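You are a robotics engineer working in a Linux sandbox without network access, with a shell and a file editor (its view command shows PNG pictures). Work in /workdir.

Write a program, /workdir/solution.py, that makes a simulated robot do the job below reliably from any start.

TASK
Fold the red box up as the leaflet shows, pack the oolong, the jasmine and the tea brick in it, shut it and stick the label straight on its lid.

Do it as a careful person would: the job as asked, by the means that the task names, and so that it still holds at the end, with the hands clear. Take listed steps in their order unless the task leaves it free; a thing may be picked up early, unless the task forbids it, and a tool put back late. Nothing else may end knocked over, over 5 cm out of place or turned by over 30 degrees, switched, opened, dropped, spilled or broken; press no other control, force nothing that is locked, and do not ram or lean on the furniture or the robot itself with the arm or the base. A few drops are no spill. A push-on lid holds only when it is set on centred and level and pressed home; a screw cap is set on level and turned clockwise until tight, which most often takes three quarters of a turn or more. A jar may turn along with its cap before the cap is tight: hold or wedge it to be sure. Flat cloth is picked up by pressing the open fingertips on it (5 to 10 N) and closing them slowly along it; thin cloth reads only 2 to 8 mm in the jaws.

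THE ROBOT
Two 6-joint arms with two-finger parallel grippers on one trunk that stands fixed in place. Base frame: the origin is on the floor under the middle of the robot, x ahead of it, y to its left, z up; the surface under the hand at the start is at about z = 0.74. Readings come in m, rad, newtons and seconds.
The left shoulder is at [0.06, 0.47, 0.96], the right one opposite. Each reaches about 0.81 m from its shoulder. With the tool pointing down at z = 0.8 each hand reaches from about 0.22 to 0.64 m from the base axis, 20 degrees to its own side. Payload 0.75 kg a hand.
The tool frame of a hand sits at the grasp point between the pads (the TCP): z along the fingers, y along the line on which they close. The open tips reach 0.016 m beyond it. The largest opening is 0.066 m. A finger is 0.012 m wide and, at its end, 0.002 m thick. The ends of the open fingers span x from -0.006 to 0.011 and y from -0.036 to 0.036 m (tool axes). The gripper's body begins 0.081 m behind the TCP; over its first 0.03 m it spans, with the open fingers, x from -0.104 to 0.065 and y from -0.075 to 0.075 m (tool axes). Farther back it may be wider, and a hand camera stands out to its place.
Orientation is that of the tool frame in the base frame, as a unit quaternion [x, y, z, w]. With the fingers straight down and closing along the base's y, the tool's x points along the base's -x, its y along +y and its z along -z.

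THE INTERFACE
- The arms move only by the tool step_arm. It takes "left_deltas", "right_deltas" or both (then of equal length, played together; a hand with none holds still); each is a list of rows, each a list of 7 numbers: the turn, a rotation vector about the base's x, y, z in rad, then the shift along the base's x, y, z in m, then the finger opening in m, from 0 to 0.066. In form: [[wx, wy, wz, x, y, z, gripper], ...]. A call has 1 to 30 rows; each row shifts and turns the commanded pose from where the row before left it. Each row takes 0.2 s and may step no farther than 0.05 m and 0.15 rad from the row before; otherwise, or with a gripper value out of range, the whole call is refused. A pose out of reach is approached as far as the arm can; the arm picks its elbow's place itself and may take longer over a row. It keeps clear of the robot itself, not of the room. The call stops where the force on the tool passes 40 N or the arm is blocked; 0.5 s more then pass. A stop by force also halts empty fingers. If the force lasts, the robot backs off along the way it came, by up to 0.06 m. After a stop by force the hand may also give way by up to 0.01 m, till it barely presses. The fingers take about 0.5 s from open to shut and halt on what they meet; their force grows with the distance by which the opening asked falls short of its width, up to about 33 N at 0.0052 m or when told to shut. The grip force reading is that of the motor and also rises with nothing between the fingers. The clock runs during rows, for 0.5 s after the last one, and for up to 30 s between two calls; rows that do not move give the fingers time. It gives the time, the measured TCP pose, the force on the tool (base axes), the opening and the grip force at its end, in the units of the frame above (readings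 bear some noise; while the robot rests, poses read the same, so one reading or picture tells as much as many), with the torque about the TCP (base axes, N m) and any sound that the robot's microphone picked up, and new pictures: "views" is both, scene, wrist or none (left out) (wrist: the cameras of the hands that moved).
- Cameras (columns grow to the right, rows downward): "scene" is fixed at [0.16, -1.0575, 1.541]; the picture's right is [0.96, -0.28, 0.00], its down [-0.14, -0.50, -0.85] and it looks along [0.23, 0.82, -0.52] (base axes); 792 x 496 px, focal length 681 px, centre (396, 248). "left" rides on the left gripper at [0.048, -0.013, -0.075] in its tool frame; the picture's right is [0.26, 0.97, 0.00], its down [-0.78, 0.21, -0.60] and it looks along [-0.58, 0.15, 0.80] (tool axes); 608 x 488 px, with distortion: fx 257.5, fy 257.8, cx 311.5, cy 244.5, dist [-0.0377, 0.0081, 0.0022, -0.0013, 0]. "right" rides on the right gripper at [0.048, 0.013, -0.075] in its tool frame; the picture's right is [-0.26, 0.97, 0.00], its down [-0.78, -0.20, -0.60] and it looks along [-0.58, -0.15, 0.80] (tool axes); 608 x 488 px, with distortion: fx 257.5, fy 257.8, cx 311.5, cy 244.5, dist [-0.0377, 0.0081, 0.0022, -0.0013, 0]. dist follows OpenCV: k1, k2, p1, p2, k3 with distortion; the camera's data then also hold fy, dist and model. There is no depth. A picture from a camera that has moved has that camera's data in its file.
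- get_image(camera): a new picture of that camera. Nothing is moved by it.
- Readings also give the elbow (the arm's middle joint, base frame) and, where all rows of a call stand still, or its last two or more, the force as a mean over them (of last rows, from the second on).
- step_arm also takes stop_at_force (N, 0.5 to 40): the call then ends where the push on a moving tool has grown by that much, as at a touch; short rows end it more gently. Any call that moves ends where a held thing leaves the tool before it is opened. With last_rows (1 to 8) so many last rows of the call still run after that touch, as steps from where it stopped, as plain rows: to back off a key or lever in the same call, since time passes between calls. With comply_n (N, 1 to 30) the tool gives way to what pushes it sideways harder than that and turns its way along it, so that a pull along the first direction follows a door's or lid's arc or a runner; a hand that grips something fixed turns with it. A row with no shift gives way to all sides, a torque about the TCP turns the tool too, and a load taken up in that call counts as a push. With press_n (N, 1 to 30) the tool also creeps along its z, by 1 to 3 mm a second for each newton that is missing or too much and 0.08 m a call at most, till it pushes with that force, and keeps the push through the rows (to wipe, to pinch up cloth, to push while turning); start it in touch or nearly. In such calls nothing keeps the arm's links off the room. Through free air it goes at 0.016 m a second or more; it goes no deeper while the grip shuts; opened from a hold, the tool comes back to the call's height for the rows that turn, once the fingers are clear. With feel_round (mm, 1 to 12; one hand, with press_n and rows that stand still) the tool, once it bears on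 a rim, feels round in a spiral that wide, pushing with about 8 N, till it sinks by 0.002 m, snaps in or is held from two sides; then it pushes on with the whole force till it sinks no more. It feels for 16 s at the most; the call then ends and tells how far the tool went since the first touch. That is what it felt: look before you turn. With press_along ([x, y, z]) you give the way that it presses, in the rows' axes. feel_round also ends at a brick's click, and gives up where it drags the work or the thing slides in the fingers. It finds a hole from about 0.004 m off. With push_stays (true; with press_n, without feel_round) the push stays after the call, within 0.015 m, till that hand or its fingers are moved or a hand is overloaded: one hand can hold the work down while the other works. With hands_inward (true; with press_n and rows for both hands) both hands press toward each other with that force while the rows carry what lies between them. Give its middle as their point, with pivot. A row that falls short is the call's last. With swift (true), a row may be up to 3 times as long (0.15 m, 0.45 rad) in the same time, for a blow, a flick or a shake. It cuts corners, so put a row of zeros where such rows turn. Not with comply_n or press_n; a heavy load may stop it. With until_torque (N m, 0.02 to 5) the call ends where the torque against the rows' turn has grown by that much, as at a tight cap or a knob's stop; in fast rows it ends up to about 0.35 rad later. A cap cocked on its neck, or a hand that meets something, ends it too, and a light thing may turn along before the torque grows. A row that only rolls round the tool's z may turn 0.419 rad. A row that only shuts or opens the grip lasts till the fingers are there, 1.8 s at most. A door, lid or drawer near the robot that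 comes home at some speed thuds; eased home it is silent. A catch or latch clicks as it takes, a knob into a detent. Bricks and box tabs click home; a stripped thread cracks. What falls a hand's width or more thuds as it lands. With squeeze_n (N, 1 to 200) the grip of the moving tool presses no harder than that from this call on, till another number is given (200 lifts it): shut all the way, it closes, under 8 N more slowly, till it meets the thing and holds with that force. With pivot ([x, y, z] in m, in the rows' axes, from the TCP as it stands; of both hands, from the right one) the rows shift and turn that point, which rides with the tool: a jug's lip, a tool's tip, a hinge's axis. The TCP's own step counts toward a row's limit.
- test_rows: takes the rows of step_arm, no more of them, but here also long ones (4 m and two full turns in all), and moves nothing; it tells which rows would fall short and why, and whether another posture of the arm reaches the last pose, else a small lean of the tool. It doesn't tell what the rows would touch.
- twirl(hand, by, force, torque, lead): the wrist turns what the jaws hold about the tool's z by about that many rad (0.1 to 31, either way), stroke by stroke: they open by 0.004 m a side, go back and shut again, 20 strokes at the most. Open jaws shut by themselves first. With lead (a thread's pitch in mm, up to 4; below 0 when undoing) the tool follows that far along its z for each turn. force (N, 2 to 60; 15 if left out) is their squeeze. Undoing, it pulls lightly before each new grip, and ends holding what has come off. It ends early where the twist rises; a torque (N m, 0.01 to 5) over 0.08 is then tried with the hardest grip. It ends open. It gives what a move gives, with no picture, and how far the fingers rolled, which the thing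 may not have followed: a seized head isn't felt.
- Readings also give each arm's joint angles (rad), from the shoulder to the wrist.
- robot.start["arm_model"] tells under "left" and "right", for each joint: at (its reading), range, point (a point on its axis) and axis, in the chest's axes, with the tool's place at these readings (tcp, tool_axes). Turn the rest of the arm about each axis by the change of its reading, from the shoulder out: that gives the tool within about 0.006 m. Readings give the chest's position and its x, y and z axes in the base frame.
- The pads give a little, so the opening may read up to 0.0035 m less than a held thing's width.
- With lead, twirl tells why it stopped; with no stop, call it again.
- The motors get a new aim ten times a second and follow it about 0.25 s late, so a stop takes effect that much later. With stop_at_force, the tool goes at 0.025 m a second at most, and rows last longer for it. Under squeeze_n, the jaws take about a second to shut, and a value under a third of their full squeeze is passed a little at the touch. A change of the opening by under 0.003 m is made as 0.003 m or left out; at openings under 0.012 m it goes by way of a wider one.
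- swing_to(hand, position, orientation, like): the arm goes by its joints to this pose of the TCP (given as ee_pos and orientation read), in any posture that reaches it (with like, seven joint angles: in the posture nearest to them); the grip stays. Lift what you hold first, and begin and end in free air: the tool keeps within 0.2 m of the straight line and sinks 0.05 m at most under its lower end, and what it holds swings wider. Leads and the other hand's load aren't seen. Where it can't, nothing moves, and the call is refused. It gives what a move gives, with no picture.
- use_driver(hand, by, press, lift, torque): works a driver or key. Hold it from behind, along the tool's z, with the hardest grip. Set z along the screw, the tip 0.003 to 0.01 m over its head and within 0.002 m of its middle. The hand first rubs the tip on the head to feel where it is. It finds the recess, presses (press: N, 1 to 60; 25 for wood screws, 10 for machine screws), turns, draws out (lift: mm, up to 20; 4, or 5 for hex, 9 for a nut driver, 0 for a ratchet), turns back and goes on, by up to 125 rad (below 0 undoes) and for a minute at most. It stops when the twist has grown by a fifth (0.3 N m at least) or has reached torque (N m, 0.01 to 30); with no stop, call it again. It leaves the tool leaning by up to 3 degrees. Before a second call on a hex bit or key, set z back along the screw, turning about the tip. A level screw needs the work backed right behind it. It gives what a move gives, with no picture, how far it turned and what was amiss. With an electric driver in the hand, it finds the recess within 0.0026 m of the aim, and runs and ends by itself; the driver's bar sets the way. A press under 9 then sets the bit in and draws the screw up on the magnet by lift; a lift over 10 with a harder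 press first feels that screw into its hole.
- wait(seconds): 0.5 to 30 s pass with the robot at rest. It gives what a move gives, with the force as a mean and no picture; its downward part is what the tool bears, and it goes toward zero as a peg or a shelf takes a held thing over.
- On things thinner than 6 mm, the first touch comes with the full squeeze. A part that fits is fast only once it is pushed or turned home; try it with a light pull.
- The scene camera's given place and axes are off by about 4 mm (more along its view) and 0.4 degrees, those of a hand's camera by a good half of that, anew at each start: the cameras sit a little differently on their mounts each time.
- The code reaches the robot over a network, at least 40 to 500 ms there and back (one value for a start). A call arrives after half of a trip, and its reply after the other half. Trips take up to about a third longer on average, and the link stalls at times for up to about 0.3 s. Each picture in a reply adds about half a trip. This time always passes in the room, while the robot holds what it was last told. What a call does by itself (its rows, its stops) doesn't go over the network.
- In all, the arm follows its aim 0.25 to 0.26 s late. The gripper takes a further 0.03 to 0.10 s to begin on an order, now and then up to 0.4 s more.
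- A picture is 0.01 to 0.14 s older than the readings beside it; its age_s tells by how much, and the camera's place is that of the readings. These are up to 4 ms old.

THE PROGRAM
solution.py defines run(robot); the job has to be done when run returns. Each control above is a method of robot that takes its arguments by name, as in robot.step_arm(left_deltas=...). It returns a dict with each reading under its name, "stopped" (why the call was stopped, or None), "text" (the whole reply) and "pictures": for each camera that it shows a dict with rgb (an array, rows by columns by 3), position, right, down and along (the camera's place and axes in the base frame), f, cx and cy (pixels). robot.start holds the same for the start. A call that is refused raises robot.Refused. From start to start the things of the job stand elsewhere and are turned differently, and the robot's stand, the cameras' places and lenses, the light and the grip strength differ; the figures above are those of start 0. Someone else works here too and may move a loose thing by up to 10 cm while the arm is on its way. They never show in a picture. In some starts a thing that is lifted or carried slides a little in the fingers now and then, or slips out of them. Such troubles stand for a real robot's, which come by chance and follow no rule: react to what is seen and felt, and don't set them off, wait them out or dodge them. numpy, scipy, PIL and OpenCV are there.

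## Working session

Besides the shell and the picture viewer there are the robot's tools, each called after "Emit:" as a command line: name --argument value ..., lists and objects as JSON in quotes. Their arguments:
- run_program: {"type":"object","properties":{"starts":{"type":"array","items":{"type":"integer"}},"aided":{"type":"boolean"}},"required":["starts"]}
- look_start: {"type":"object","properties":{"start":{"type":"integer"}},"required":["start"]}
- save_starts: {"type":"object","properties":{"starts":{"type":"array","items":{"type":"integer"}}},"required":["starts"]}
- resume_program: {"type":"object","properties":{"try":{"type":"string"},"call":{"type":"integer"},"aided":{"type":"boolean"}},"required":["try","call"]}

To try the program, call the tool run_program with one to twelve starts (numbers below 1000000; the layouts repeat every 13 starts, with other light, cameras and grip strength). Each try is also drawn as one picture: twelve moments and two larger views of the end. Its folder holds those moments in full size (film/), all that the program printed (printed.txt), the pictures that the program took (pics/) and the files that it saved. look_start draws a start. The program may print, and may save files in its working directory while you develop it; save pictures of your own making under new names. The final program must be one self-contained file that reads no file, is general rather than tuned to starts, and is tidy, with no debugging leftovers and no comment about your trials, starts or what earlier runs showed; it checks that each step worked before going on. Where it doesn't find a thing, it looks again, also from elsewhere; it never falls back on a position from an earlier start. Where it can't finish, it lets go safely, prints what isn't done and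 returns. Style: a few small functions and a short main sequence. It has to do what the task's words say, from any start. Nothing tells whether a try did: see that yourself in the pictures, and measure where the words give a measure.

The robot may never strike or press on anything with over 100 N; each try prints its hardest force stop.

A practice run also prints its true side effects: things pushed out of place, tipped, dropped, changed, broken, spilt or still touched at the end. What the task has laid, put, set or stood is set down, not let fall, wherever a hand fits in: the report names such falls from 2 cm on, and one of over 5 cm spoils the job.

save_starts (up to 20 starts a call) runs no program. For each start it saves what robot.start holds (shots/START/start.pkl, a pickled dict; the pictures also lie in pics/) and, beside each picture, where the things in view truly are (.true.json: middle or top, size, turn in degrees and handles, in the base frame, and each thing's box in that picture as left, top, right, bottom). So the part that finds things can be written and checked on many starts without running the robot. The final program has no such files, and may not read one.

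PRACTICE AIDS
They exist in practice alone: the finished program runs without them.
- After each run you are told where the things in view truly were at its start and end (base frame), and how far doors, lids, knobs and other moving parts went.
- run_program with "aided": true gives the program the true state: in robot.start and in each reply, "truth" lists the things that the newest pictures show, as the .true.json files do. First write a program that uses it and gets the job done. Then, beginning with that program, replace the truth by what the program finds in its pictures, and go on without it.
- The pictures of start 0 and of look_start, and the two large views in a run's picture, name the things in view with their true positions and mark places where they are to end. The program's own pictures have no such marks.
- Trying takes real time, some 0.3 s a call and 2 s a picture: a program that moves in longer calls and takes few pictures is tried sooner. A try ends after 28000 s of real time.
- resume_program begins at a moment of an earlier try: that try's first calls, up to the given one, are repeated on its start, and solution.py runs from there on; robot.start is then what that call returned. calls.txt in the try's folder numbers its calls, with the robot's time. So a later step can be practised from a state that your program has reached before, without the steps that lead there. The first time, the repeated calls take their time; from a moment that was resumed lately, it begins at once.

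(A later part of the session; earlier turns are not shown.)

```bash
cd /workdir && cat geo.py job.py
```

```text
def crease_pose(a,heel,out,cam,skew,angle,width,lift=0.,grip=None,push=0.):
    """One fingertip at heel, the other one width away on a panel that has risen by angle."""
    out,cam=np.array(out,float),np.array(cam,float); c,s=cs(angle); ck,sk=cs(skew)
    span=out*c+UP*s; normal=UP*c-out*s
    point=np.array([*heel,2.6+lift])+span*width/2+normal*4.7*abs(sk)
    return a.pose(point,normal*ck+cam*sk,cam,width/1000 if grip is None else grip,(0,0,-push))
def astride(a,panel,ang,point,slant,cam,grip,away=0.,push=(0,0,0)):
    """The fingers on either face of a panel, the tips at point, the hand lying in its plane."""
    R,t=panel_poses(ang)[panel]; c,s=cs(slant); back=R@[c,s,0]
    return a.pose(R@[*point,0]+t*1000+UP*1.3+back*away,back,cam*(R@[-s,c,0]),grip,push)
def ear_pose(a,v,wall,ear,grip,away=0.,push=(0,0,0),slant=28,point=(112,78)):
    name,panel=('back','bearR') if v>0 else ('front','fearR')
    return astride(a,panel,{name:wall,panel:ear},(point[0],v*point[1]),v*slant,-v,grip,away,push)
def att(az,tilt,roll):
    """A hand's back and camera directions: it leans by tilt toward az; at roll 0 the camera is on its low side."""
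    M=rz(np.radians(az))@ry(np.radians(tilt))@rz(np.radians(roll))
    return M[:,2],M[:,0]
def hold_pose(a,u,v,lean,lift=0.,push=0.):
    return a.pose((u,v,5+lift),*att(*lean),.004,(0,0,-push))
def ear_point(v,ear,clear=5.5,r=33,z=18):
    c,s=cs(ear)
    return (90+r*c+clear*s,v*(54-r*s+clear*c),z)
def mix(a,b,f): return np.add(a,np.subtract(b,a)*np.clip(f,0,1))
def ear_poses(a,v,angles,P):
    out=[]
    for t in angles:
        c,s=cs(t)
        out.append(a.pose(ear_point(v,t,z=P[0]),*att(*mix(P[1:4],P[4:7],t/146)),0.,(-s,-v*c,0)))
    return out
def side_pose(a,u,z,tilt,width,tip=0):
    """Across the side wall, leaning outward by tilt; u and z place the outer fingertip if tip is 1."""
    c,s=cs(tilt); d=-tip*width/2
    return a.pose((u+c*d,-22,z-s*d),(s,-.1,c),(.1*s,1,.1*c),width/1000)
def side_grip(a,outer,top,inner,width=0,r=28):
    R,t=panel_poses({'outerR':outer,'topR':top,'innerR':inner})['innerR']; u,_,z=R[:,0]*(151+r)+t*1000
    return side_pose(a,u,z+1.3,90-outer-top-inner,width)
CATCH=((208,6,46),(193,6,42),(186,13,36),(176,21,28),(164,27,18),(155,29,12))
RAISE=((0,0,84),(30,3,55),(60,5,30),(88,5,13))
EAR_LEAN={1:(20,-5,37,124,-8,42,82),-1:(22,10,35,60,10,40,78)}
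def lid_pose(a,grip,away=0.,push=0.,slant=62,cam=1,z=88):
    c,s=cs(slant)
    return a.pose((68+s*away,52,z+c*away),(s,0,c),(c*cam,0,-s*cam),grip,(0,0,-push))
def poke_pose(a,u,z,push=0.):
    """Closed fingertips inside the box, reaching across to the far side wall."""
    c,s=cs(31)
    return a.pose((-u,-14,z),(s,-.11,c),(0,1,0),0.,(-push,0,0))
def fork_pose(a,u,z,lean=66,push=(0,0,0),width=44,roll=36):
    """From outside: the lower fingertip at u and z on the side wall, the upper finger over its ridge."""
    (c,s),(cr,sr)=cs(lean),cs(roll); low,v=np.array([c,0,-s]),np.array([0,1.,0])
    return a.pose(np.array([u,-8,z])-(cr*low-sr*v)*width/2,(s,0,c),cr*v+sr*low,width/1000,push)
FORK=((175,36),(150,36),(125,37),(105,38),(95,38))
POKE=((57,72),(57,48),(58,36),(63,26),(70,20))
def flap_poses(a,panel,point,angles,leans,ang={},clear=5.5):
    """Closed fingertips that push a flap round by its printed face; the hand's attitude goes through leans."""
    out=[]; leans=np.array(leans,float)
    for t in angles:
        R,o=panel_poses({'back':90,**ang,panel:t})[panel]
        lean=[np.interp(t,np.linspace(0,146,len(leans)),k) for k in leans.T]
        out.append(a.pose(R@[*point,-clear]+o*1000+UP*1.3,*att(*lean),0.,R[:,2]))
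    return out
WING_LEAN=((10,68,90),(-40,68,130))
TUCK_LEAN=((-55,19,45),(-95,37,160))
def tuck_grip(a,tuck,grip,away=0.):
    R,o=panel_poses({'back':90,'tuck':tuck})['tuck']; back=att(-62,62,0)[0]; back=unit(back-R[:,2]*(back@R[:,2])*.6)
    return a.pose(R@[25,230,0]+o*1000+UP*1.3+back*away,back,np.cross(back,-R[:,2]),grip)
def corner_pose(a,lid,width=28,steep=33,slant=15,away=0.,push=0.):
    """Astride a wing's crease: one fingertip on the lid, the other one on the wing."""
    R,o=panel_poses({'back':90,'lid':lid})['lid']; (c,s),(ck,sk)=cs(steep),cs(slant)
    back,across=R@[c*ck,sk,-s*ck],R@[s,0,c]
    return a.pose(R@[62,174,-1.3]+o*1000+UP*1.3+across*width/2+back*away,back,np.cross(across,back),width/1000,(0,0,-push))
def edge_pose(a,lid,tuck,steep,away=0.,push=0.,inset=26):
    """Astride the tuck flap's crease: one fingertip on the lid, the other one where it bends the flap to tuck."""
    R,o=panel_poses({'back':90,'lid':lid})['lid']; (c,s),(ct,st),(ck,sk)=cs(steep),cs(tuck),cs(np.interp(lid,(25,60),(24,10)))
    width=min((1.3+inset*st-1.3*ct)/max(-cs(tuck+steep)[0],.1),62); back,across=R@[sk,c*ck,-s*ck],R@[0,s,c]
    return a.pose(R@[-12,202-inset,-1.3]+o*1000+UP*1.3+across*width/2+back*away,back,(1,0,0),width/1000,(0,0,-push))
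def held_pose(xy,z,toward,grip,lean=20):
    """The grasp of a thing that stands at xy; the hand leans toward that bearing, its camera on top."""
    c,s=cs(lean); out=np.array([np.cos(toward),np.sin(toward),0]); back=UP*c+out*s
    return np.array([*xy[:2],TABLE+z])-out*s*.006,frame(-back,UP*s-out*c),grip
SLOTS={'oolong':(42,-15),'jasmine':(3,20),'tea brick':(-45,3)}
def stop_pose(a,gap=0.): return a.pose((12,56.5+gap,38),*att(*STOP),0.)
STOP=(26,49,91)
def label_pose(place,z,pitch,grip,away=0.,depth=.008):
    """Fingers over and under the near edge of a label that lies at place (x, y, turn)."""
    M=rz(place[2]); c,s=cs(pitch); ahead=M@[0,c,-s]
    return np.array([*place[:2],TABLE+z])+M@[0,depth-.023,0]-ahead*away,frame(ahead,M@[-1,0,0]),grip
def press_pose(a,u,v,z,push=0.,grip=0.): return a.pose((u,v,z),*att(*PRESS),grip,(0,0,-push))
PRESS=(18,30,170)
def stroke_pose(a,z,grip,push=0.):
    c,s=cs(30)
    return a.pose((90.5,14,z),(.03,-s,c),(0,c,s),grip,(0,0,-push))
def backed(pose,d): return (pose[0]-pose[1][:,2]*d,*pose[1:3])
def raised(pose,d): return (pose[0]+UP*d,*pose[1:3])
def opened(pose,grip): return (*pose[:2],grip)
def homeward(a,xy): return np.array([.06-xy[0],.47*a.side-xy[1],0])
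def finger_pose(a,xy,z,lean,grip=.004,push=(0,0,0)):
    """Fingertips over xy, the hand leaning toward its shoulder."""
    c,s=cs(lean)
    return np.array([*xy[:2],TABLE+z]),frame(-UP*c-unit(homeward(a,xy))*s,(-1,0,0)),grip,np.array(push,float)
def gaze_pose(a,x,y,z,ahead,inward,roll): return np.array([x,y*a.side,z]),frame([ahead,-a.side*inward,-1],[-np.cos(roll),a.side*np.sin(roll),0]),OPEN
def low_pose(a,v,wall,grip,away=0.): return ear_pose(a,v,wall,46-wall/12,grip,away,slant=15 if v>0 else 6,point=(113,80))
OVER=((56,22),(75,13),(90,5),(105,-5),(120,-14),(135,-21),(149,-27))
def high_pose(a,v,wall,grip,away=0.,push=0.): return ear_pose(a,v,wall,np.interp(wall,*zip(*OVER)),grip,away,(0,0,-push),34 if v>0 else 27,(116,84))
# ---------------------------------------------------------------- folding
def own(a,name): return name+a.name[0].upper()
def mark(g,tag,*arms): pass
def insist(g,what,action,done,tries=3):
    """Try an action until done says that it has worked."""
    for _ in range(tries):
        try: action()
        except Failed:
            for a in g.arms: back_off(g,a)
        if done(): return
    raise Failed(what)
def folds(g,**free):
    """Stand back and measure the given folds."""
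    rest(g,*g.arms); locate(g,**free)
    return [g.ang[name] for name in free]
def pinch(g,a,pose):
    g.move({a:pose},free=False,hold=2,squeeze_n=200)
    if not .001<a.width<.0045: raise Failed('the card is not between the fingers')
def lever_up(g,arms,name,edge,skew,span=56,angle=42):
    """Pin the card with one finger and roll the panel up by its edge with the other."""
    heel=np.array(edge)-(span,0); roll={a:-3.5 for a in arms}; wide=span+4; tight=(span-8)/1000
    def pose(turn,width,**k): return {a:crease_pose(a,heel,(1,0,0),(0,-1,0),skew,roll[a]+turn,width,**k) for a in arms}
    def path(way,**k): g.move({a:[w[a] for w in way] for a in arms},free=False,**k)
    for _ in range(3):
        was=g.x[36:38].copy()
        for a in arms: travel(g,a,pose(0,wide,lift=60)[a],[pose(k,wide)[a] for k in (0,angle)])
        locate(g,*arms)
        if np.linalg.norm(g.x[36:38]-was)<.015: break
    g.move(pose(0,wide,lift=22),step=.015); see(g,*arms)
    g.move(pose(0,wide,lift=8),step=.004)
    for a in arms: g.settle(a)
    g.move(pose(0,wide,lift=1,push=11),free=False)
    for _ in range(9):
        outer=[a for a in arms if a.torque@np.cross(UP,a.dir(1,0,0))<.25]
        if not outer: break
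        for a in outer: roll[a]+=.6
        g.move(pose(0,wide,lift=1,push=11),free=False)
    path([pose(k,span,lift=1,push=11,grip=tight) for k in (0,0,0,0,0,.5,1,2,4)],squeeze_n=6)
    path([pose(angle,span-3,lift=1,push=11,grip=tight)],turn=.06,squeeze_n=7,hold=3); mark(g,'levered',*arms)
    path([pose(angle*.6,span-2,lift=1,push=8,grip=tight)],turn=.1)
    path([pose(angle*.6,wide,lift=k) for k in (2,6,30)],step=.012,squeeze_n=200)
    g.move(pose(0,wide,lift=60),step=.02,turn=.14)
    g.ang.update({own(a,name):15 for a in arms})
def crease(g,arms,name,edge,skew):
    """Bend a flat panel so that it stands off the table far enough for a finger."""
    def flat(): return [a for a in arms if g.ang.get(own(a,name),0)<11]
    def done(): return min(folds(g,**{own(a,name):10 for a in arms}))>=11
    insist(g,'a flap does not come up off the table',lambda:lever_up(g,flat(),name,edge,skew),done,4)
def crease_flaps(g):
    crease(g,g.arms,'inner',(201,-25),14); crease(g,[g.left],'fear',(138.5,-71),12); crease(g,[g.left],'bear',(138.5,71),22)
def hold(g,a,u,v,lean):
    travel(g,a,hold_pose(a,u,v,lean,90),[hold_pose(a,u,v,lean)]); see(g,a)
    g.move({a:hold_pose(a,u,v,lean,8)},step=.015); g.move({a:hold_pose(a,u,v,lean,0,11)},free=False)
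def let_go(g,a):
    p,R=a.tip(a.aim); g.move({a:[(p+UP*.002,R),(p+UP*.09,R)]},free=False,step=.02); rest(g,a)
def wall_names(a,v): return ('back',own(a,'bear')) if v>0 else ('front',own(a,'fear'))
def lift_wall(g,v):
    """Take a long wall by its ear and bend it part of the way up."""
    a,b=g.arms; name,ear=wall_names(a,v); top=64 if v>0 else 54
    hold(g,b,-5,10*v,(-25,20,0))
    travel(g,a,low_pose(a,v,0,.044,50),[low_pose(a,v,w,0) for w in (0,30,top)]); see(g,a,**{ear:4})
    g.move({a:low_pose(a,v,0,.044,20)},step=.012); see(g,a,**{ear:4})
    g.move({a:low_pose(a,v,0,.044,2)},step=.008); pinch(g,a,low_pose(a,v,0,0))
    g.move({a:[low_pose(a,v,w,0) for w in np.linspace(0,top,5)]},free=False,turn=.08); mark(g,'lifted',b)
    g.move({a:low_pose(a,v,top*.62,0)},free=False,turn=.08)
    g.move({a:low_pose(a,v,top*.62,.04)},free=False,hold=1); g.move({a:low_pose(a,v,top*.62,.04,55)},step=.015)
    g.ang[name]=top*.5; g.ang[ear]=24; let_go(g,b)
def turn_wall(g,v):
    """Take the half raised wall by its ear and bend it far over, so that it springs back to upright."""
    a,b=g.arms; name,ear=wall_names(a,v); first=np.clip(g.ang[name]+22,50,90); way=[w for w,_ in OVER if w>first+8]
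    hold(g,b,*((-5,10,(-25,20,0)) if v>0 else (0,-5,(-40,19,128))))
    travel(g,a,high_pose(a,v,first+6,.056,55),[high_pose(a,v,w,0) for w in way]); see(g,a,**{name:4,ear:4})
    g.move({a:high_pose(a,v,first,.056,20)},step=.012); see(g,a,**{name:4,ear:4})
    g.move({a:high_pose(a,v,first,.056)},step=.008); pinch(g,a,high_pose(a,v,first+6,0))
    g.ang[name]=first+6; let_go(g,b)
    g.move({a:[high_pose(a,v,w,0,push=4) for w in way]},free=False,turn=.09); mark(g,'over',b)
    g.move({a:[high_pose(a,v,w,0) for w,_ in OVER[:1:-1]]},free=False,turn=.12)
    g.move({a:high_pose(a,v,90,.05)},free=False,hold=1); g.move({a:high_pose(a,v,90,.05,60)},step=.015)
    g.ang[name]=80; g.ang[ear]=0
def raise_walls(g):
    for action,v,least in ((lift_wall,-1,16),(lift_wall,1,16),(turn_wall,1,68),(turn_wall,-1,68)):
        name,ear=wall_names(g.left,v)
        insist(g,f'the {name} wall does not come up',lambda:action(g,v),lambda:folds(g,**{name:10,ear:6})[0]>least)
def sweep(g,a,poses,limit=6):
    """Push along the poses with as much force as it takes to keep up with them."""
    force=0
    for p,R,grip,n in poses:
        g.move({a:(p,R,grip,n*force)},free=False,step=.012)
        J=levers(a.side,a.q)@n
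        force=float(np.clip(force-a.error()@n/(J@(J/STIFF)),0,limit))
def push_round(g,a,poses,name,**free):
    """Push a flap far round with closed fingertips, so that it springs back to a right angle."""
    first=poses(-31)[0]; arc=poses(0,25,50,75,95,115,132,146,146)
    travel(g,a,backed(first,.055),[first,*arc])
    if free: see(g,a,**free)
    g.move({a:first[:3]},step=.012); sweep(g,a,arc); mark(g,name,a)
    way=[p[:3] for p in poses(130,110,90,70,55)]
    g.move({a:way+[backed(way[-1],.06)]},free=False,step=.012); g.ang[name]=82
def stroke_ears(g,a):
    """Draw two folded ears down between the pads, which pulls the long walls upright, and hold the box there."""
    travel(g,a,raised(stroke_pose(a,18,.036),.055),[stroke_pose(a,3,0)]); see(g,a,back=4,front=4)
    g.move({a:stroke_pose(a,19,.036)},step=.012); g.settle(a)
    g.move({a:stroke_pose(a,19,.014)},free=False,hold=2); g.move({a:stroke_pose(a,19,0)},free=False,hold=9,squeeze_n=4)
    g.move({a:[stroke_pose(a,8,0,5),stroke_pose(a,6,0,11)]},free=False,step=.004); mark(g,'stroked',a)
def unstroke(g,a):
    g.move({a:stroke_pose(a,8,0)},free=False); g.move({a:stroke_pose(a,8,.03)},free=False,hold=2,squeeze_n=200)
    g.move({a:raised(stroke_pose(a,8,.03),.07)},step=.015)
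def fold_ear_pair(g,a):
    b=g.other(a)
    if a is g.left: hold(g,b,76,-9,(-52,16,145))
    else: stroke_ears(g,b)
    for v in (1,-1):
        wall,ear=wall_names(a,v)
        if g.ang.get(ear,0)<68: push_round(g,a,lambda *angles:ear_poses(a,v,angles,EAR_LEAN[v]),ear,**{ear:5,wall:3})
    (let_go if a is g.left else unstroke)(g,b)
def fold_ears(g):
    for a in g.arms:
        free={own(a,'bear'):12,own(a,'fear'):12,'back':6,'front':6}
        insist(g,'an ear does not fold in',lambda:fold_ear_pair(g,a),lambda:min(folds(g,**free)[:2])>=68)
def hold_lid(g,a):
    travel(g,a,lid_pose(a,.05,75),[lid_pose(a,0)]); g.move({a:lid_pose(a,.05)},step=.015); g.settle(a)
    pinch(g,a,lid_pose(a,0)); g.move({a:lid_pose(a,0,push=4)},free=False); g.ang.update(back=90,lid=0)
def release_lid(g,a):
    g.move({a:[lid_pose(a,0),lid_pose(a,.05),lid_pose(a,.05)]},free=False); g.move({a:lid_pose(a,.05,80)},step=.015)
def side_names(a): return [own(a,n) for n in ('outer','top','inner')]
def raise_side(g,a):
    """Catch the creased inner wall and by it bend the outer wall up."""
    names=side_names(a); catch=[side_pose(a,u,z,6,w,1) for u,z,w in CATCH]; up=[side_grip(a,*k) for k in RAISE]
    travel(g,a,raised(catch[0],.05),catch+up); see(g,a,**{names[2]:4})
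    g.move({a:raised(catch[0],.006)},step=.012); g.settle(a)
    g.move({a:catch},step=.005,free=False); pinch(g,a,up[0])
    g.move({a:up[1:]},free=False,step=.01); mark(g,'raised',a)
    back=side_grip(a,58,3,24); g.move({a:[side_grip(a,72,4,18),back]},free=False,step=.012)
    g.move({a:opened(back,.05)},free=False,hold=1); g.move({a:raised(opened(back,.05),.045)})
    g.ang.update(zip(names,(50,3,25)))
def fork_side(g,a):
    """Push the side wall upright with one finger and roll its top over with the other."""
    names=side_names(a); way=[fork_pose(a,*k) for k in FORK]
    travel(g,a,raised(backed(way[0],.008),.02),way); see(g,a,**dict(zip(names,(6,3,6)))); g.move({a:way[0]}); g.settle(a)
    g.move({a:way[1:]},free=False,step=.008)
    g.move({a:[fork_pose(a,94,28,push=(-1,0,-2)),fork_pose(a,94,22,push=(-1,0,-4))]},free=False,step=.004); mark(g,'fork',a)
    g.ang.update(zip(names,(90,25,85)))
def latch_side(g,a):
    """Press the ridge down while the other hand strokes the inner wall home, until its tabs click."""
    b=g.other(a); way=[poke_pose(b,*k) for k in POKE]
    travel(g,b,raised(way[0],.03),way); g.move({b:way},free=False,step=.007)
    for down,side in ((10,1),(10,1),(11,2),(13,1),(13,3)):
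        g.move({a:fork_pose(a,94,21,push=(-side,0,-4)),b:poke_pose(b,80,24,side)},free=False,step=.004)
        g.move({a:fork_pose(a,93,18,push=(-side,0,-down)),b:poke_pose(b,83,11,side)},free=False,step=.002,hold=1); mark(g,'press',b)
        if g.clicks: break
        g.move({b:[poke_pose(b,76,13),poke_pose(b,74,24)],a:fork_pose(a,94,20,push=(0,0,-down))},free=False,step=.004)
    g.move({b:poke_pose(b,74,16),a:fork_pose(a,95,20,push=(0,0,-4))},free=False)
    g.move({b:[way[-1],way[1],raised(way[0],.04)]},free=False,step=.015); g.move({a:[fork_pose(a,99,30),fork_pose(a,150,55)]},free=False)
    g.ang.update(zip(side_names(a),(89.5,93,86) if g.clicks else (62,30,65)))
def fold_side(g,a):
    b=g.other(a); hold_lid(g,b)
    if g.ang.get(own(a,'outer'),0)<30: raise_side(g,a)
    fork_side(g,a); release_lid(g,b); latch_side(g,a)
def fold_sides(g):
    for a in g.arms[::-1]:
        def done(): return folds(g,lid=4,**({} if g.clicks else dict(zip(side_names(a),(20,10,20))))) and g.clicks
        centre_box(g); g.clicks=0
        insist(g,f'the {a.name} wall does not latch',lambda:fold_side(g,a),done)
def centre_box(g):
    """Draw the open box back to the middle of both hands' reach if it has strayed."""
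    g.goal=work_place(g,.062)
    for _ in range(3):
        if not misplaced(g,.018,90): return
        track=np.linspace(g.at(0,5)[:2],g.at(0,5)[:2]+g.goal[:2]-g.x[36:38],6)
        hover(g,{g.left:track},.002,.04); pull(g,{g.left:track},.002,.04); g.x[36:38]=g.goal[:2]; folds(g,lid=4)
# ---------------------------------------------------------------- shutting
def fold_flap(g,a,name):
    panel,point,leans=('tuck',(25,236),TUCK_LEAN) if name=='tuck' else ('wingR',(115,166),WING_LEAN)
    if g.ang.get(name,0)<60: push_round(g,a,lambda *angles:flap_poses(a,panel,point,angles,leans),name)
def push_flaps(g):
    L,R=g.arms
    hold_lid(g,R); fold_flap(g,L,'wingL'); fold_flap(g,L,'tuck')
    travel(g,L,tuck_grip(L,80,.05,55),[tuck_grip(L,80,0)]); see(g,L,tuck=8); tuck=g.ang['tuck']
    g.move({L:tuck_grip(L,tuck,.05)},step=.012); pinch(g,L,tuck_grip(L,tuck,0)); release_lid(g,R)
    fold_flap(g,R,'wingR'); rest(g,R)
    g.move({L:[tuck_grip(L,tuck,.05)]*2},free=False); g.move({L:tuck_grip(L,tuck,.05,60)})
def fold_flaps(g):
    insist(g,'a flap of the lid does not fold in',lambda:push_flaps(g),lambda:min(folds(g,tuck=12,wingL=12,wingR=12,lid=6)[:3])>=60)
def crease_lid(g):
    """Pinch both wings flat, so that they stay in, and by them fold the lid most of the way down and back."""
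    lid=g.ang.get('lid',0)
    def both(*k,**kw): return {a:corner_pose(a,*k,**kw) for a in g.arms}
    def pinched(lid,push=0.): return {a:(p[0],p[1],0.,p[3]) for a,p in both(lid,11.5,26,push=push).items()}
    for a in g.arms: travel(g,a,corner_pose(a,lid,45,away=50),[corner_pose(a,k,10,22) for k in (0,35,70)])
    g.move(both(lid,45),step=.012)
    for a in g.arms: g.settle(a)
    g.move(both(lid,19,29),free=False,step=.005)
    g.move(pinched(lid),free=False,hold=6,squeeze_n=8.5); mark(g,'pinched')
    g.move(pinched(lid,2.5),free=False); g.move(pinched(25,2.5),free=False,step=.008)
    g.move({a:[pinched(k)[a] for k in (48,72)] for a in g.arms},free=False,step=.008); mark(g,'72',g.left)
    g.move({a:[pinched(k)[a] for k in (50,31)] for a in g.arms},free=False,step=.008)
    g.move({a:[corner_pose(a,31,22,28),corner_pose(a,30,44,38),corner_pose(a,28,48,38,away=60)] for a in g.arms},free=False,step=.01,squeeze_n=200)
    g.ang.update(lid=30,wingL=94,wingR=94)
def tuck_in(g):
    """With the other hand behind the box, bend the tuck flap in, lead it behind the front wall and press the lid down."""
    L,R=g.arms; lid=g.ang['lid']
    def go(*way,**k): g.move({L:[edge_pose(L,*w) for w in way]},free=False,step=.005,**k)
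    travel(g,R,raised(stop_pose(R,12),.04),[stop_pose(R)]); g.move({R:[stop_pose(R,10),stop_pose(R)]},step=.01); g.settle(R)
    travel(g,L,edge_pose(L,lid,40,50,45),[edge_pose(L,*k) for k in ((lid,120,30),(69,112,34),(90,20,62))])
    g.move({L:edge_pose(L,lid,40,50)},step=.012); g.settle(L)
    go((lid+3,122,30),hold=1); go((max(lid+4,56),122,30),(63,120,31)); mark(g,'entry',R)
    go((69,112,34)); mark(g,'in',R); go((71,40,50),(90,20,62))
    go((91,20,62,0,12),hold=2); mark(g,'pressed',R); go((90,20,62))
    g.move({L:edge_pose(L,90,20,62,away=60),R:[stop_pose(R,10),raised(stop_pose(R,12),.05)]},free=False)
    g.ang.update(lid=80,tuck=90,wingL=90,wingR=90)
def shut_lid(g):
    insist(g,'the lid does not bend',lambda:crease_lid(g),lambda:folds(g,lid=12,tuck=6,wingL=6,wingR=6)[0]>18)
    insist(g,'the lid does not stay shut',lambda:tuck_in(g),lambda:folds(g,lid=20)[0]>84)
    g.ang['lid']=90
# ---------------------------------------------------------------- labelling
LID=.0545
def take_label(g,a):
    """Pinch the label's free edge and peel it off the feeder."""
    travel(g,a,finger_pose(a,g.things['label'][:2]+unit(homeward(a,g.things['label']))[:2]*.03,.22,10,OPEN))
    if look_again(g,'label',[g.look(a)],.04) is None: seek(g,a,'label')
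    place=g.things['label']; lid=np.r_[g.at(22,0)[:2],g.x[38]]
    def poses(pitch): return [label_pose(place,.076,pitch,.03,.04),label_pose(place,.076,pitch,.03),label_pose(place,.08,pitch,0,.012),label_pose(place,.095,pitch,0,.05),label_pose(lid,.11,32,0)]
    way=poses(max((16,24,32),key=lambda pitch:min(merit(a,poses(pitch),np.zeros((0,3))),14)-pitch/10))
    travel(g,a,way[0],way[1:]); g.move({a:way[1]},step=.008); g.settle(a)
    g.move({a:opened(way[1],0)},free=False,hold=3,squeeze_n=200); mark(g,'label shut',a)
    g.move({a:way[2]},free=False,step=.003); g.move({a:way[3]},free=False,step=.008)
    del g.fixed['label']; g.move({a:way[4]},step=.03)
def stick_label(g):
    b,a=g.arms; take_label(g,a); Q=np.r_[g.at(22,-1)[:2],g.x[38]]
    travel(g,b,press_pose(b,10,10,130,grip=OPEN))
    g.move({a:label_pose(Q,.085,32,0)},step=.01); g.settle(a); mark(g,'label over',b)
    g.move({a:label_pose(Q,.064,32,0)},step=.003,free=False); mark(g,'label laid',b)
    g.move({b:press_pose(b,-18,12,64)},step=.012); g.move({b:press_pose(b,-18,12,54,6)},step=.004,free=False)
    g.move({a:label_pose(Q,.067,32,.008)},free=False,hold=3)
    out=label_pose(Q,.066,32,.008); out=(out[0]-g.box()[0][:,1]*.014,*out[1:])
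    g.move({a:out},step=.002,free=False); g.move({a:raised(out,.06)},step=.008,free=False); rest(g,a); mark(g,'label free',a)
    g.move({b:press_pose(b,-18,12,55)},free=False)
    for u,v in ((-22,-14),(-50,-14),(-50,14),(6,14),(6,-14)):
        p=g.local(b.tip(b.aim)[0])
        g.move({b:[press_pose(b,-p[0],p[1],64),press_pose(b,u,v,64),press_pose(b,u,v,55)]},free=False,step=.008)
        g.move({b:press_pose(b,u,v,54,6)},free=False,hold=1); g.move({b:press_pose(b,u,v,55)},free=False)
    g.move({b:press_pose(b,u,v,120)},free=False); rest(g,b); locate(g,lid=5)
STEPS=(('finding the things',survey),('placing the blank',place_blank),('creasing the flaps',crease_flaps),('raising the long walls',raise_walls),
       ('folding the ears in',fold_ears),('rolling the side walls in',fold_sides),('packing the tea',pack_tea),('folding the flaps of the lid',fold_flaps),
       ('shutting the lid',shut_lid),('sticking the label on',stick_label))
```

```bash
cd /workdir && cat find.py scan.py shift.py
```

```text
# ---------------------------------------------------------------- finding things
SIZE={'oolong':(.046,.046,.036),'jasmine':(.046,.046,.036),'tea brick':(.076,.032,.022),'label':(.074,.046,.075)}
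CELL=.005
def plan_grid(middle,half,cell):
    return np.stack(np.meshgrid(*[m+cell*np.arange(-round(h/cell),round(h/cell)+1) for m,h in zip(middle,half)],indexing='ij'),-1)
PLAN=plan_grid((.5,0),(.4,.7),CELL)
def plan_view(view,image,plan=PLAN,height=0.):
    """The image as it lies on a level over the table, seen from above, and where the view shows that level."""
    Q=(np.dstack([plan,np.full(plan.shape[:2],TABLE+height)])-view.p)@view.R; px=view.pix(Q)
    shown=(Q[...,2]>.04)&(px>2).all(2)&(px<[view.w-3,view.h-3]).all(2)&(sample(view.hidden,px)==0)
    return sample(image,px)*shown,shown.astype(np.float32)
def mosaic(views,shade,plan=PLAN,height=0.):
    """The mean of a shade over the views that show each place; steep views count most."""
    total,weight=0,1e-4
    for v in views:
        image,shown=plan_view(v,v.shades[shade],plan,height); rise=v.p[2]-TABLE-height
        steep=(rise**2/(rise**2+((plan-v.p[:2])**2).sum(2))).astype(np.float32)**2
        total,weight=total+image*steep,weight+shown*steep
    return total/weight,weight
def ramp(x,lo,hi): return np.clip((x-lo)/(hi-lo),0,1).astype(np.float32)
def shade(view):
    """How far each pixel is red, green, yellow, pale or wooden, judged against the wood in the same picture."""
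    light=np.log(view.im+6); r,g,b=np.moveaxis(light,2,0); lit=view.bright>42
    wooden=lit&(view.redness<.33)&(r>b+.1)&(r>g+.02)&(view.hidden==0)
    r,g,b=np.moveaxis(light-np.median(light[wooden] if wooden.any() else light[0],0),2,0)
    view.shades={'red':ramp(view.redness,.3,.5)*lit,'green':ramp(g-r,.2,.36)*ramp(g-b,-.3,-.15),'yellow':ramp(g-b,.2,.42)*ramp(g-r,.3,.2)*ramp(g-r,-.3,-.15),
                 'pale':ramp(b,.35,.62),'wood':ramp(np.abs(g-r),.12,.06)*ramp(np.abs(g-b),.2,.12)*ramp(np.abs(b),.7,.5)}
    view.shades['oolong']=np.maximum(view.shades['green'],.5*view.shades['pale'])
    view.shades['jasmine']=np.maximum(view.shades['yellow'],.5*view.shades['pale'])
def stamp(outlines,cell,n):
    """Outlines drawn into a square of cells around their origin."""
    m=np.zeros((2*n+1,2*n+1),np.uint8)
    for C in outlines: cv2.fillPoly(m,[np.round((C/cell+n)[:,::-1]*8).astype(np.int32)],255,shift=3)
    return m.astype(np.float32)/255
def slide(image,kernel): return cv2.filter2D(image,-1,kernel/kernel.sum(),borderType=cv2.BORDER_CONSTANT)
def turned(points,yaw): return np.asarray(points)@rz(yaw)[:2,:2].T
def oblong(u0,u1,half): return np.array([(u0,-half),(u1,-half),(u1,half),(u0,half)])
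def best_of(scores,plan):
    """The highest score with its place and turn, from a picture of scores for each turn."""
    yaw=max(scores,key=lambda k:scores[k].max())
    return scores[yaw].max(),np.r_[plan.reshape(-1,2)[scores[yaw].argmax()],yaw]
def spot_blank(views):
    red,weight=mosaic(views,'red'); votes=(2*red-1)*np.minimum(weight*5,1)
    return best_of({yaw:slide(votes,stamp([turned(C,yaw) for C in CORNERS.values()],CELL,55)) for yaw in np.radians(range(-180,180,5))},PLAN)
def spot(views,name,plan,allowed=1.,yaws=range(0,180,10)):
    """Where the top of a thing stands out most from what lies around it."""
    l,w,h=SIZE[name]; cell=plan[1,0,0]-plan[0,0,0]; n=int(.06/cell); rim=.008
    image,weight=mosaic(views,name if l==w else 'pale',plan,h); shown=np.minimum(weight*8,1)
    def contrast(top,inner,outer):
        inside=stamp([top],cell,n); ring=stamp([outer],cell,n)-stamp([inner],cell,n)
        return slide(image*shown,inside)-slide(image*shown,ring)/(slide(shown,ring)+.05)
    if l==w:
        disc=np.array([cs(a) for a in range(0,360,15)])*l/2; middle=plan.mean((0,1))
        smear=np.mean([(v.p[:2]-middle)*h/(v.p[2]-TABLE) for v in views],0) if len(views)<3 else np.zeros(2)
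        def outline(disc): return cv2.convexHull(np.vstack([disc,disc+smear]).astype(np.float32))[:,0]
        return best_of({0.:contrast(disc,outline(disc),outline(disc*(1+2*rim/l)))*allowed},plan)
    red=mosaic(views,'red',plan,h)[0]*shown; scores={}; end=l/2-.008*(name=='tea brick')
    for yaw in np.radians(yaws):
        top=turned(oblong(-end,end,w/2),yaw)
        scores[yaw]=contrast(top,top,turned(oblong(-end-rim,end+rim,w/2+rim),yaw))*allowed
        if end<l/2: scores[yaw]*=.75+.25*slide(red,stamp([turned(oblong(k*end,k*l/2,w/2),yaw) for k in (1,-1)],cell,n))
    return best_of(scores,plan)
def spot_closely(views,name,place,reach=.02):
    """The same on a fine grid around a place."""
    if reach>.02: place=spot(views,name,plan_grid(place[:2],(reach+.05,)*2,.003))[1]
    plan=plan_grid(place[:2],(.07,.07),.001)
    return spot(views,name,plan,np.abs(plan-place[:2]).max(2)<.02,np.degrees(place[2])+np.arange(-12,13,1.5))
def map_table(views):
    """The table's near edge, its free top and the foot of the leaflet."""
    wood,red,pale=(mosaic(views,name)[0] for name in ('wood','red','pale')); y=PLAN[0,:,1]
    edge=PLAN[np.argmax(np.median(np.maximum(wood,red)[:,np.abs(y)<.4],1)>.5),0,0]
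    sheet=cv2.morphologyEx(((pale>.55)&(PLAN[...,0]>edge+.2)&(np.abs(y)<.4)).astype(np.uint8),cv2.MORPH_OPEN,np.ones((1,9)))
    count,parts,stats,_=cv2.connectedComponentsWithStats(sheet); foot=np.zeros((0,2))
    if count>1:
        sheet=parts==1+stats[1:,cv2.CC_STAT_AREA].argmax(); columns=np.flatnonzero(sheet.any(0))
        foot=PLAN[sheet.argmax(0)[columns],columns]
    top=cv2.morphologyEx((np.maximum(wood,red)>.5).astype(np.uint8),cv2.MORPH_CLOSE,np.ones((17,17)))
    return edge,(top>0)&(PLAN[...,0]>edge)&(np.abs(y)<.62),foot
# ---------------------------------------------------------------- looking round
LOOKOUTS=((.42,.14,.98,.35,.1,0),(.44,.36,.98,.35,0,0),(.27,.42,.98,-.1,0,0))
FURTHER=((.3,.2,1.,0,.2,1.),(.5,.25,1.02,.5,0,1.),(.35,.52,1.,.2,0,-.8))
CLOSE_LOOKS=((-.1,.14,.92,0,.1,.3),(-.04,.13,.87,.2,.5,1.5),(-.15,.13,.87,.6,.1,.5),(0,.15,.87,-.3,.4,1.3),(-.06,.2,.87,.1,.9,2.2))
TOP=plan_grid((.5,0),(.32,.6),.004)
def block(place,lo,hi): return grid(lo,hi,.015)@rz(place[2]).T+[place[0],place[1],TABLE]
def note(g,name,place):
    """Remember where a thing stands, also as something to keep clear of."""
    g.things[name]=place; l,w,h=SIZE[name]
    g.fixed[name]=block(place,(-l/2,-w/2,h if name=='label' else h/2),(l/2,w/2,h))
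    if name=='label': g.fixed['feeder']=block(place,(-.06,0,.03),(.06,.12,.08))
def tour(g,stations):
    views=[]
    for station in stations:
        g.move({a:gaze_pose(a,*station) for a in g.arms},step=.045,joint=True)
        views+=[g.look(a) for a in g.arms]
    return views+[g.look()]
def refresh(g,views):
    for v in views: v.p,v.R=g.camera(v,g.x)
    return views
def find_blank(g):
    """Find the flat box, and tune the arms' and cameras' places by its outline. Returns the views taken."""
    views=[g.look(a,g.robot.start['pictures'][a.name]) for a in g.arms]
    for v in views: g.fit_fingers(v)
    for stations in (LOOKOUTS,FURTHER):
        views+=tour(g,stations); score,box=spot_blank(refresh(g,views))
        if score>.4: break
    else: raise Failed('no flat red box is in sight')
    g.x[36:]=box; g.P[36:,36:]=np.diag([.012,.012,.06])**2
    for v in views[::-1]: g.track(v)
    x,y=np.clip(centred(g.x[36:])[:2],(.37,-.04),(.45,.06))
    for dx,dy,*rest in CLOSE_LOOKS:
        g.move({a:gaze_pose(a,x+dx,a.side*y+dy,*rest) for a in g.arms},step=.04,joint=True)
        pair=[g.look(a) for a in g.arms]; views+=pair
        if g.match(pair,g.x[36:],{})<.6: fit(g,pair)
        else:
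            for v in pair: g.track(v)
    return refresh(g,views)
def apart(g,name,plan):
    """Where in a plan the thing may be: clear of the others."""
    allowed=np.ones(plan.shape[:2],bool)
    for other,points in g.fixed.items():
        if other!=name and (other,name)!=('feeder','label'):
            allowed&=KDTree(points[:,:2]).query(plan,distance_upper_bound=.02)[0]>.012+.006*(other=='leaflet')
    return allowed
def find_thing(g,views,name):
    score,place=spot(views,name,TOP,apart(g,name,TOP))
    if score<(.55 if name=='label' else .33): return False
    place=spot_closely(views,name,place)[1]
    if name=='label':
        wood=mosaic(views,'wood',place[:2]+turned(grid((-.03,-.09),(.03,.09),.06),place[2]).reshape(3,-1,2))[0]
        place[2]+=np.pi*(wood[:,0].mean()<wood[:,-1].mean())
    note(g,name,place)
    return True
def survey(g):
    views=find_blank(g); g.edge,g.free,foot=map_table(views)
    if len(foot): g.fixed['leaflet']=np.vstack([np.c_[foot[::3]+(back,0),np.full(len(foot[::3]),TABLE+z)] for back,z in [(z*.3,z) for z in np.arange(0,.3,.02)]+[(b,0) for b in np.arange(.1,.3,.02)]])
    for stations in ((),FURTHER):
        if stations: views+=tour(g,stations)
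        missing=[name for name in ('label','oolong','tea brick','jasmine') if name not in g.things and not find_thing(g,views,name)]
        if not missing: break
    else: raise Failed('not found: '+', '.join(missing))
    g.goal=work_place(g); rest(g,*g.arms)
def rest(g,*arms):
    for a in arms:
        R=rz(g.goal[2]); back,camera=(R@(d*(-a.side,1,1)) for d in att(-20,4,-10))
        travel(g,a,(np.r_[g.goal[:2],TABLE]+R@(-a.side*.205,-.06,.16),frame(-back,camera),OPEN))
def fit(g,views,**free):
    """Fit the box and the given folds to the views, searching farther afield if it is not where it was."""
    score,box,ang=g.search(views,g.x[36:],free,.016)
    if score<.5:
        around=sorted(g.x[36:]+grid((-.11,-.11,-.4),(.11,.11,.4),.03)[::9],key=lambda b:-g.match(views,b,g.ang))
        found=max((g.search(views,b,free,.016) for b in around[:3]),key=lambda r:r[0])
        if found[0]>score+.1: score,box,ang=found
    g.x[36:]=box; g.ang.update(ang); g.loosen(.004,.03)
    for v in views: g.track(v,{n:4 for n in free})
    return score
def locate(g,*arms,**free): return fit(g,[g.look(a) for a in arms or g.arms],**free)
def see(g,*arms,**free):
    """Refine the box's place and the given folds from close by."""
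    for a in arms: g.track(g.look(a),free)
# ---------------------------------------------------------------- sliding the box
PIVOT=np.array([0,.04])
OUTLINE=np.vstack(list(CORNERS.values()))-PIVOT
WORK_ZONE=np.vstack([grid((-.345,-.065),(.345,.065),.02),grid((-.28,-.135),(.28,.145),.02),grid((-.14,.14),(.14,.25),.02)])
def centred(box): return np.r_[box[:2]+turned(PIVOT,box[2]),box[2]]
def footprint(state): return state[:2]+turned(OUTLINE,state[2])
def room_map(g):
    """How far each place on the table is from what must not be pushed."""
    points=np.vstack([p[:,:2] for name,p in g.fixed.items() if name not in SIZE])
    return np.minimum(KDTree(points).query(PLAN)[0],PLAN[...,0]-.16).astype(np.float32)
def clearance(room,states): return sample(room,(np.array([footprint(s) for s in states])-PLAN[0,0])[...,::-1]/CELL).min(1)
def work_place(g,margin=.08):
    """Where both hands reach all of the box, with its front on the table and room for the lid and the hands."""
    room=room_map(g); feeder=g.fixed['feeder']
    def cost(box):
        x,y,_=box; beside=np.abs(feeder[np.abs(feeder[:,0]-x)<.08,1]-y).min(initial=1)
        return (abs(x-.372)+abs(y-.03-.5*(x-.372))+10*max(0,g.edge+margin-x)+2*max(0,.33-beside)
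                +10*max(0,.015-clearance(room,[centred(box)])[0]))
    return min(grid((.345,.02,-1.63),(.42,.056,-1.63),.005),key=cost)
def between(a,b): return np.linspace(a,b,int(np.linalg.norm(b[:2]-a[:2])/.012+abs(b[2]-a[2])/.1)+2)
def slide_plan(g):
    """Places of the blank's middle, with its turn, by way of which it gets to the work place untouched."""
    room=room_map(g); start,goal=centred(g.x[36:]),centred(g.goal); short=wrap(goal[2]-start[2])
    want=min(.02,*clearance(room,[start,goal]))-.002; plans=[]
    for turn in (short,short-2*np.pi*np.sign(short))[:1+(abs(short)>1.5)]:
        end=np.r_[goal[:2],start[2]+turn]; plans.append([start,end])
        for via in grid((max(.38,g.edge+.09),-.04),(.47,.1),.02):
            plans+=[[start,*(np.r_[via,start[2]+f*turn] for f in shares),end] for shares in ((0,),(.25,),(.5,),(.75,),(1,),(0,1),(.2,.8))]
    def cost(knots):
        legs=np.abs(np.diff(knots,axis=0)); states=np.vstack([between(*leg) for leg in zip(knots,knots[1:])])
        return legs[:,:2].sum()+.1*np.ceil(legs[:,2]+.01).sum()+30*max(0,want-clearance(room,states).min())
    return min(plans,key=cost)
def lean_for(a,track): return np.interp(max(np.linalg.norm(homeward(a,xy)) for xy in track),(.5,.6,.68),(12,22,40))
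def hover(g,tracks,z,grip):
    for a,track in tracks.items():
        lean=lean_for(a,track)
        travel(g,a,finger_pose(a,track[0],z+.07,lean,grip),[finger_pose(a,xy,z,lean) for xy in track])
def pull(g,tracks,z,grip):
    """Press the fingertips lightly on something of height z and take it along, each hand on its own track."""
    def pose(a,xy,lift,push=(0,0,0)): return finger_pose(a,xy,z+lift,lean_for(a,tracks[a]),grip,push)
    press=dict(free=False,press_n=3,press_along=[0,0,-1])
    g.move({a:pose(a,track[0],.009) for a,track in tracks.items()},step=.015)
    g.move({a:pose(a,track[0],.005) for a,track in tracks.items()},hold=3,**press)
    g.move({a:[pose(a,q,.005,np.r_[2*unit(q-p+1e-9),0]) for p,q in zip(track,track[1:])] for a,track in tracks.items()},step=.03,**press)
    g.move({a:pose(a,a.tip()[0],.06) for a in tracks},free=False,step=.012)
    for a in tracks: a.swing(a.solve(*pose(a,a.tip()[0],.1)[:2]))
def slide_blank(g,start,end):
    """One stroke with a fingertip of each hand on either side of the blank's middle."""
    states=between(start,end); middle=(start+end)/2; near=np.clip(.47-max(start[0],end[0]),-.035,0)
    tracks={a:[s[:2]+turned((near,.09*a.side),s[2]-middle[2]) for s in states] for a in g.arms}
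    hover(g,tracks,.002,.004); locate(g)
    if np.linalg.norm(centred(g.x[36:])[:2]-start[:2])>.015: return
    pull(g,tracks,.002,.004)
    g.x[36:]=*(end[:2]-turned(PIVOT,end[2])),wrap(end[2]); rest(g,*g.arms); locate(g)
def misplaced(g,shift,turn):
    off=g.x[36:]-g.goal
    return np.linalg.norm(off[:2])>shift or abs(wrap(off[2]))>np.radians(turn)
def place_blank(g):
    for _ in range(10):
        knots=slide_plan(g)
        swept=np.vstack([footprint(s) for leg in zip(knots,knots[1:]) for s in between(*leg)])
        if clear_away(g,np.vstack([swept,g.goal[:2]+turned(WORK_ZONE,g.goal[2])])): rest(g,*g.arms); locate(g); continue
        if not misplaced(g,.008,3): return
        start,end=knots[:2]; slide_blank(g,start,start+(end-start)/np.ceil(abs(end[2]-start[2])+.01))
    if misplaced(g,.015,6): raise Failed('the blank does not slide to where the hands can fold it')
```

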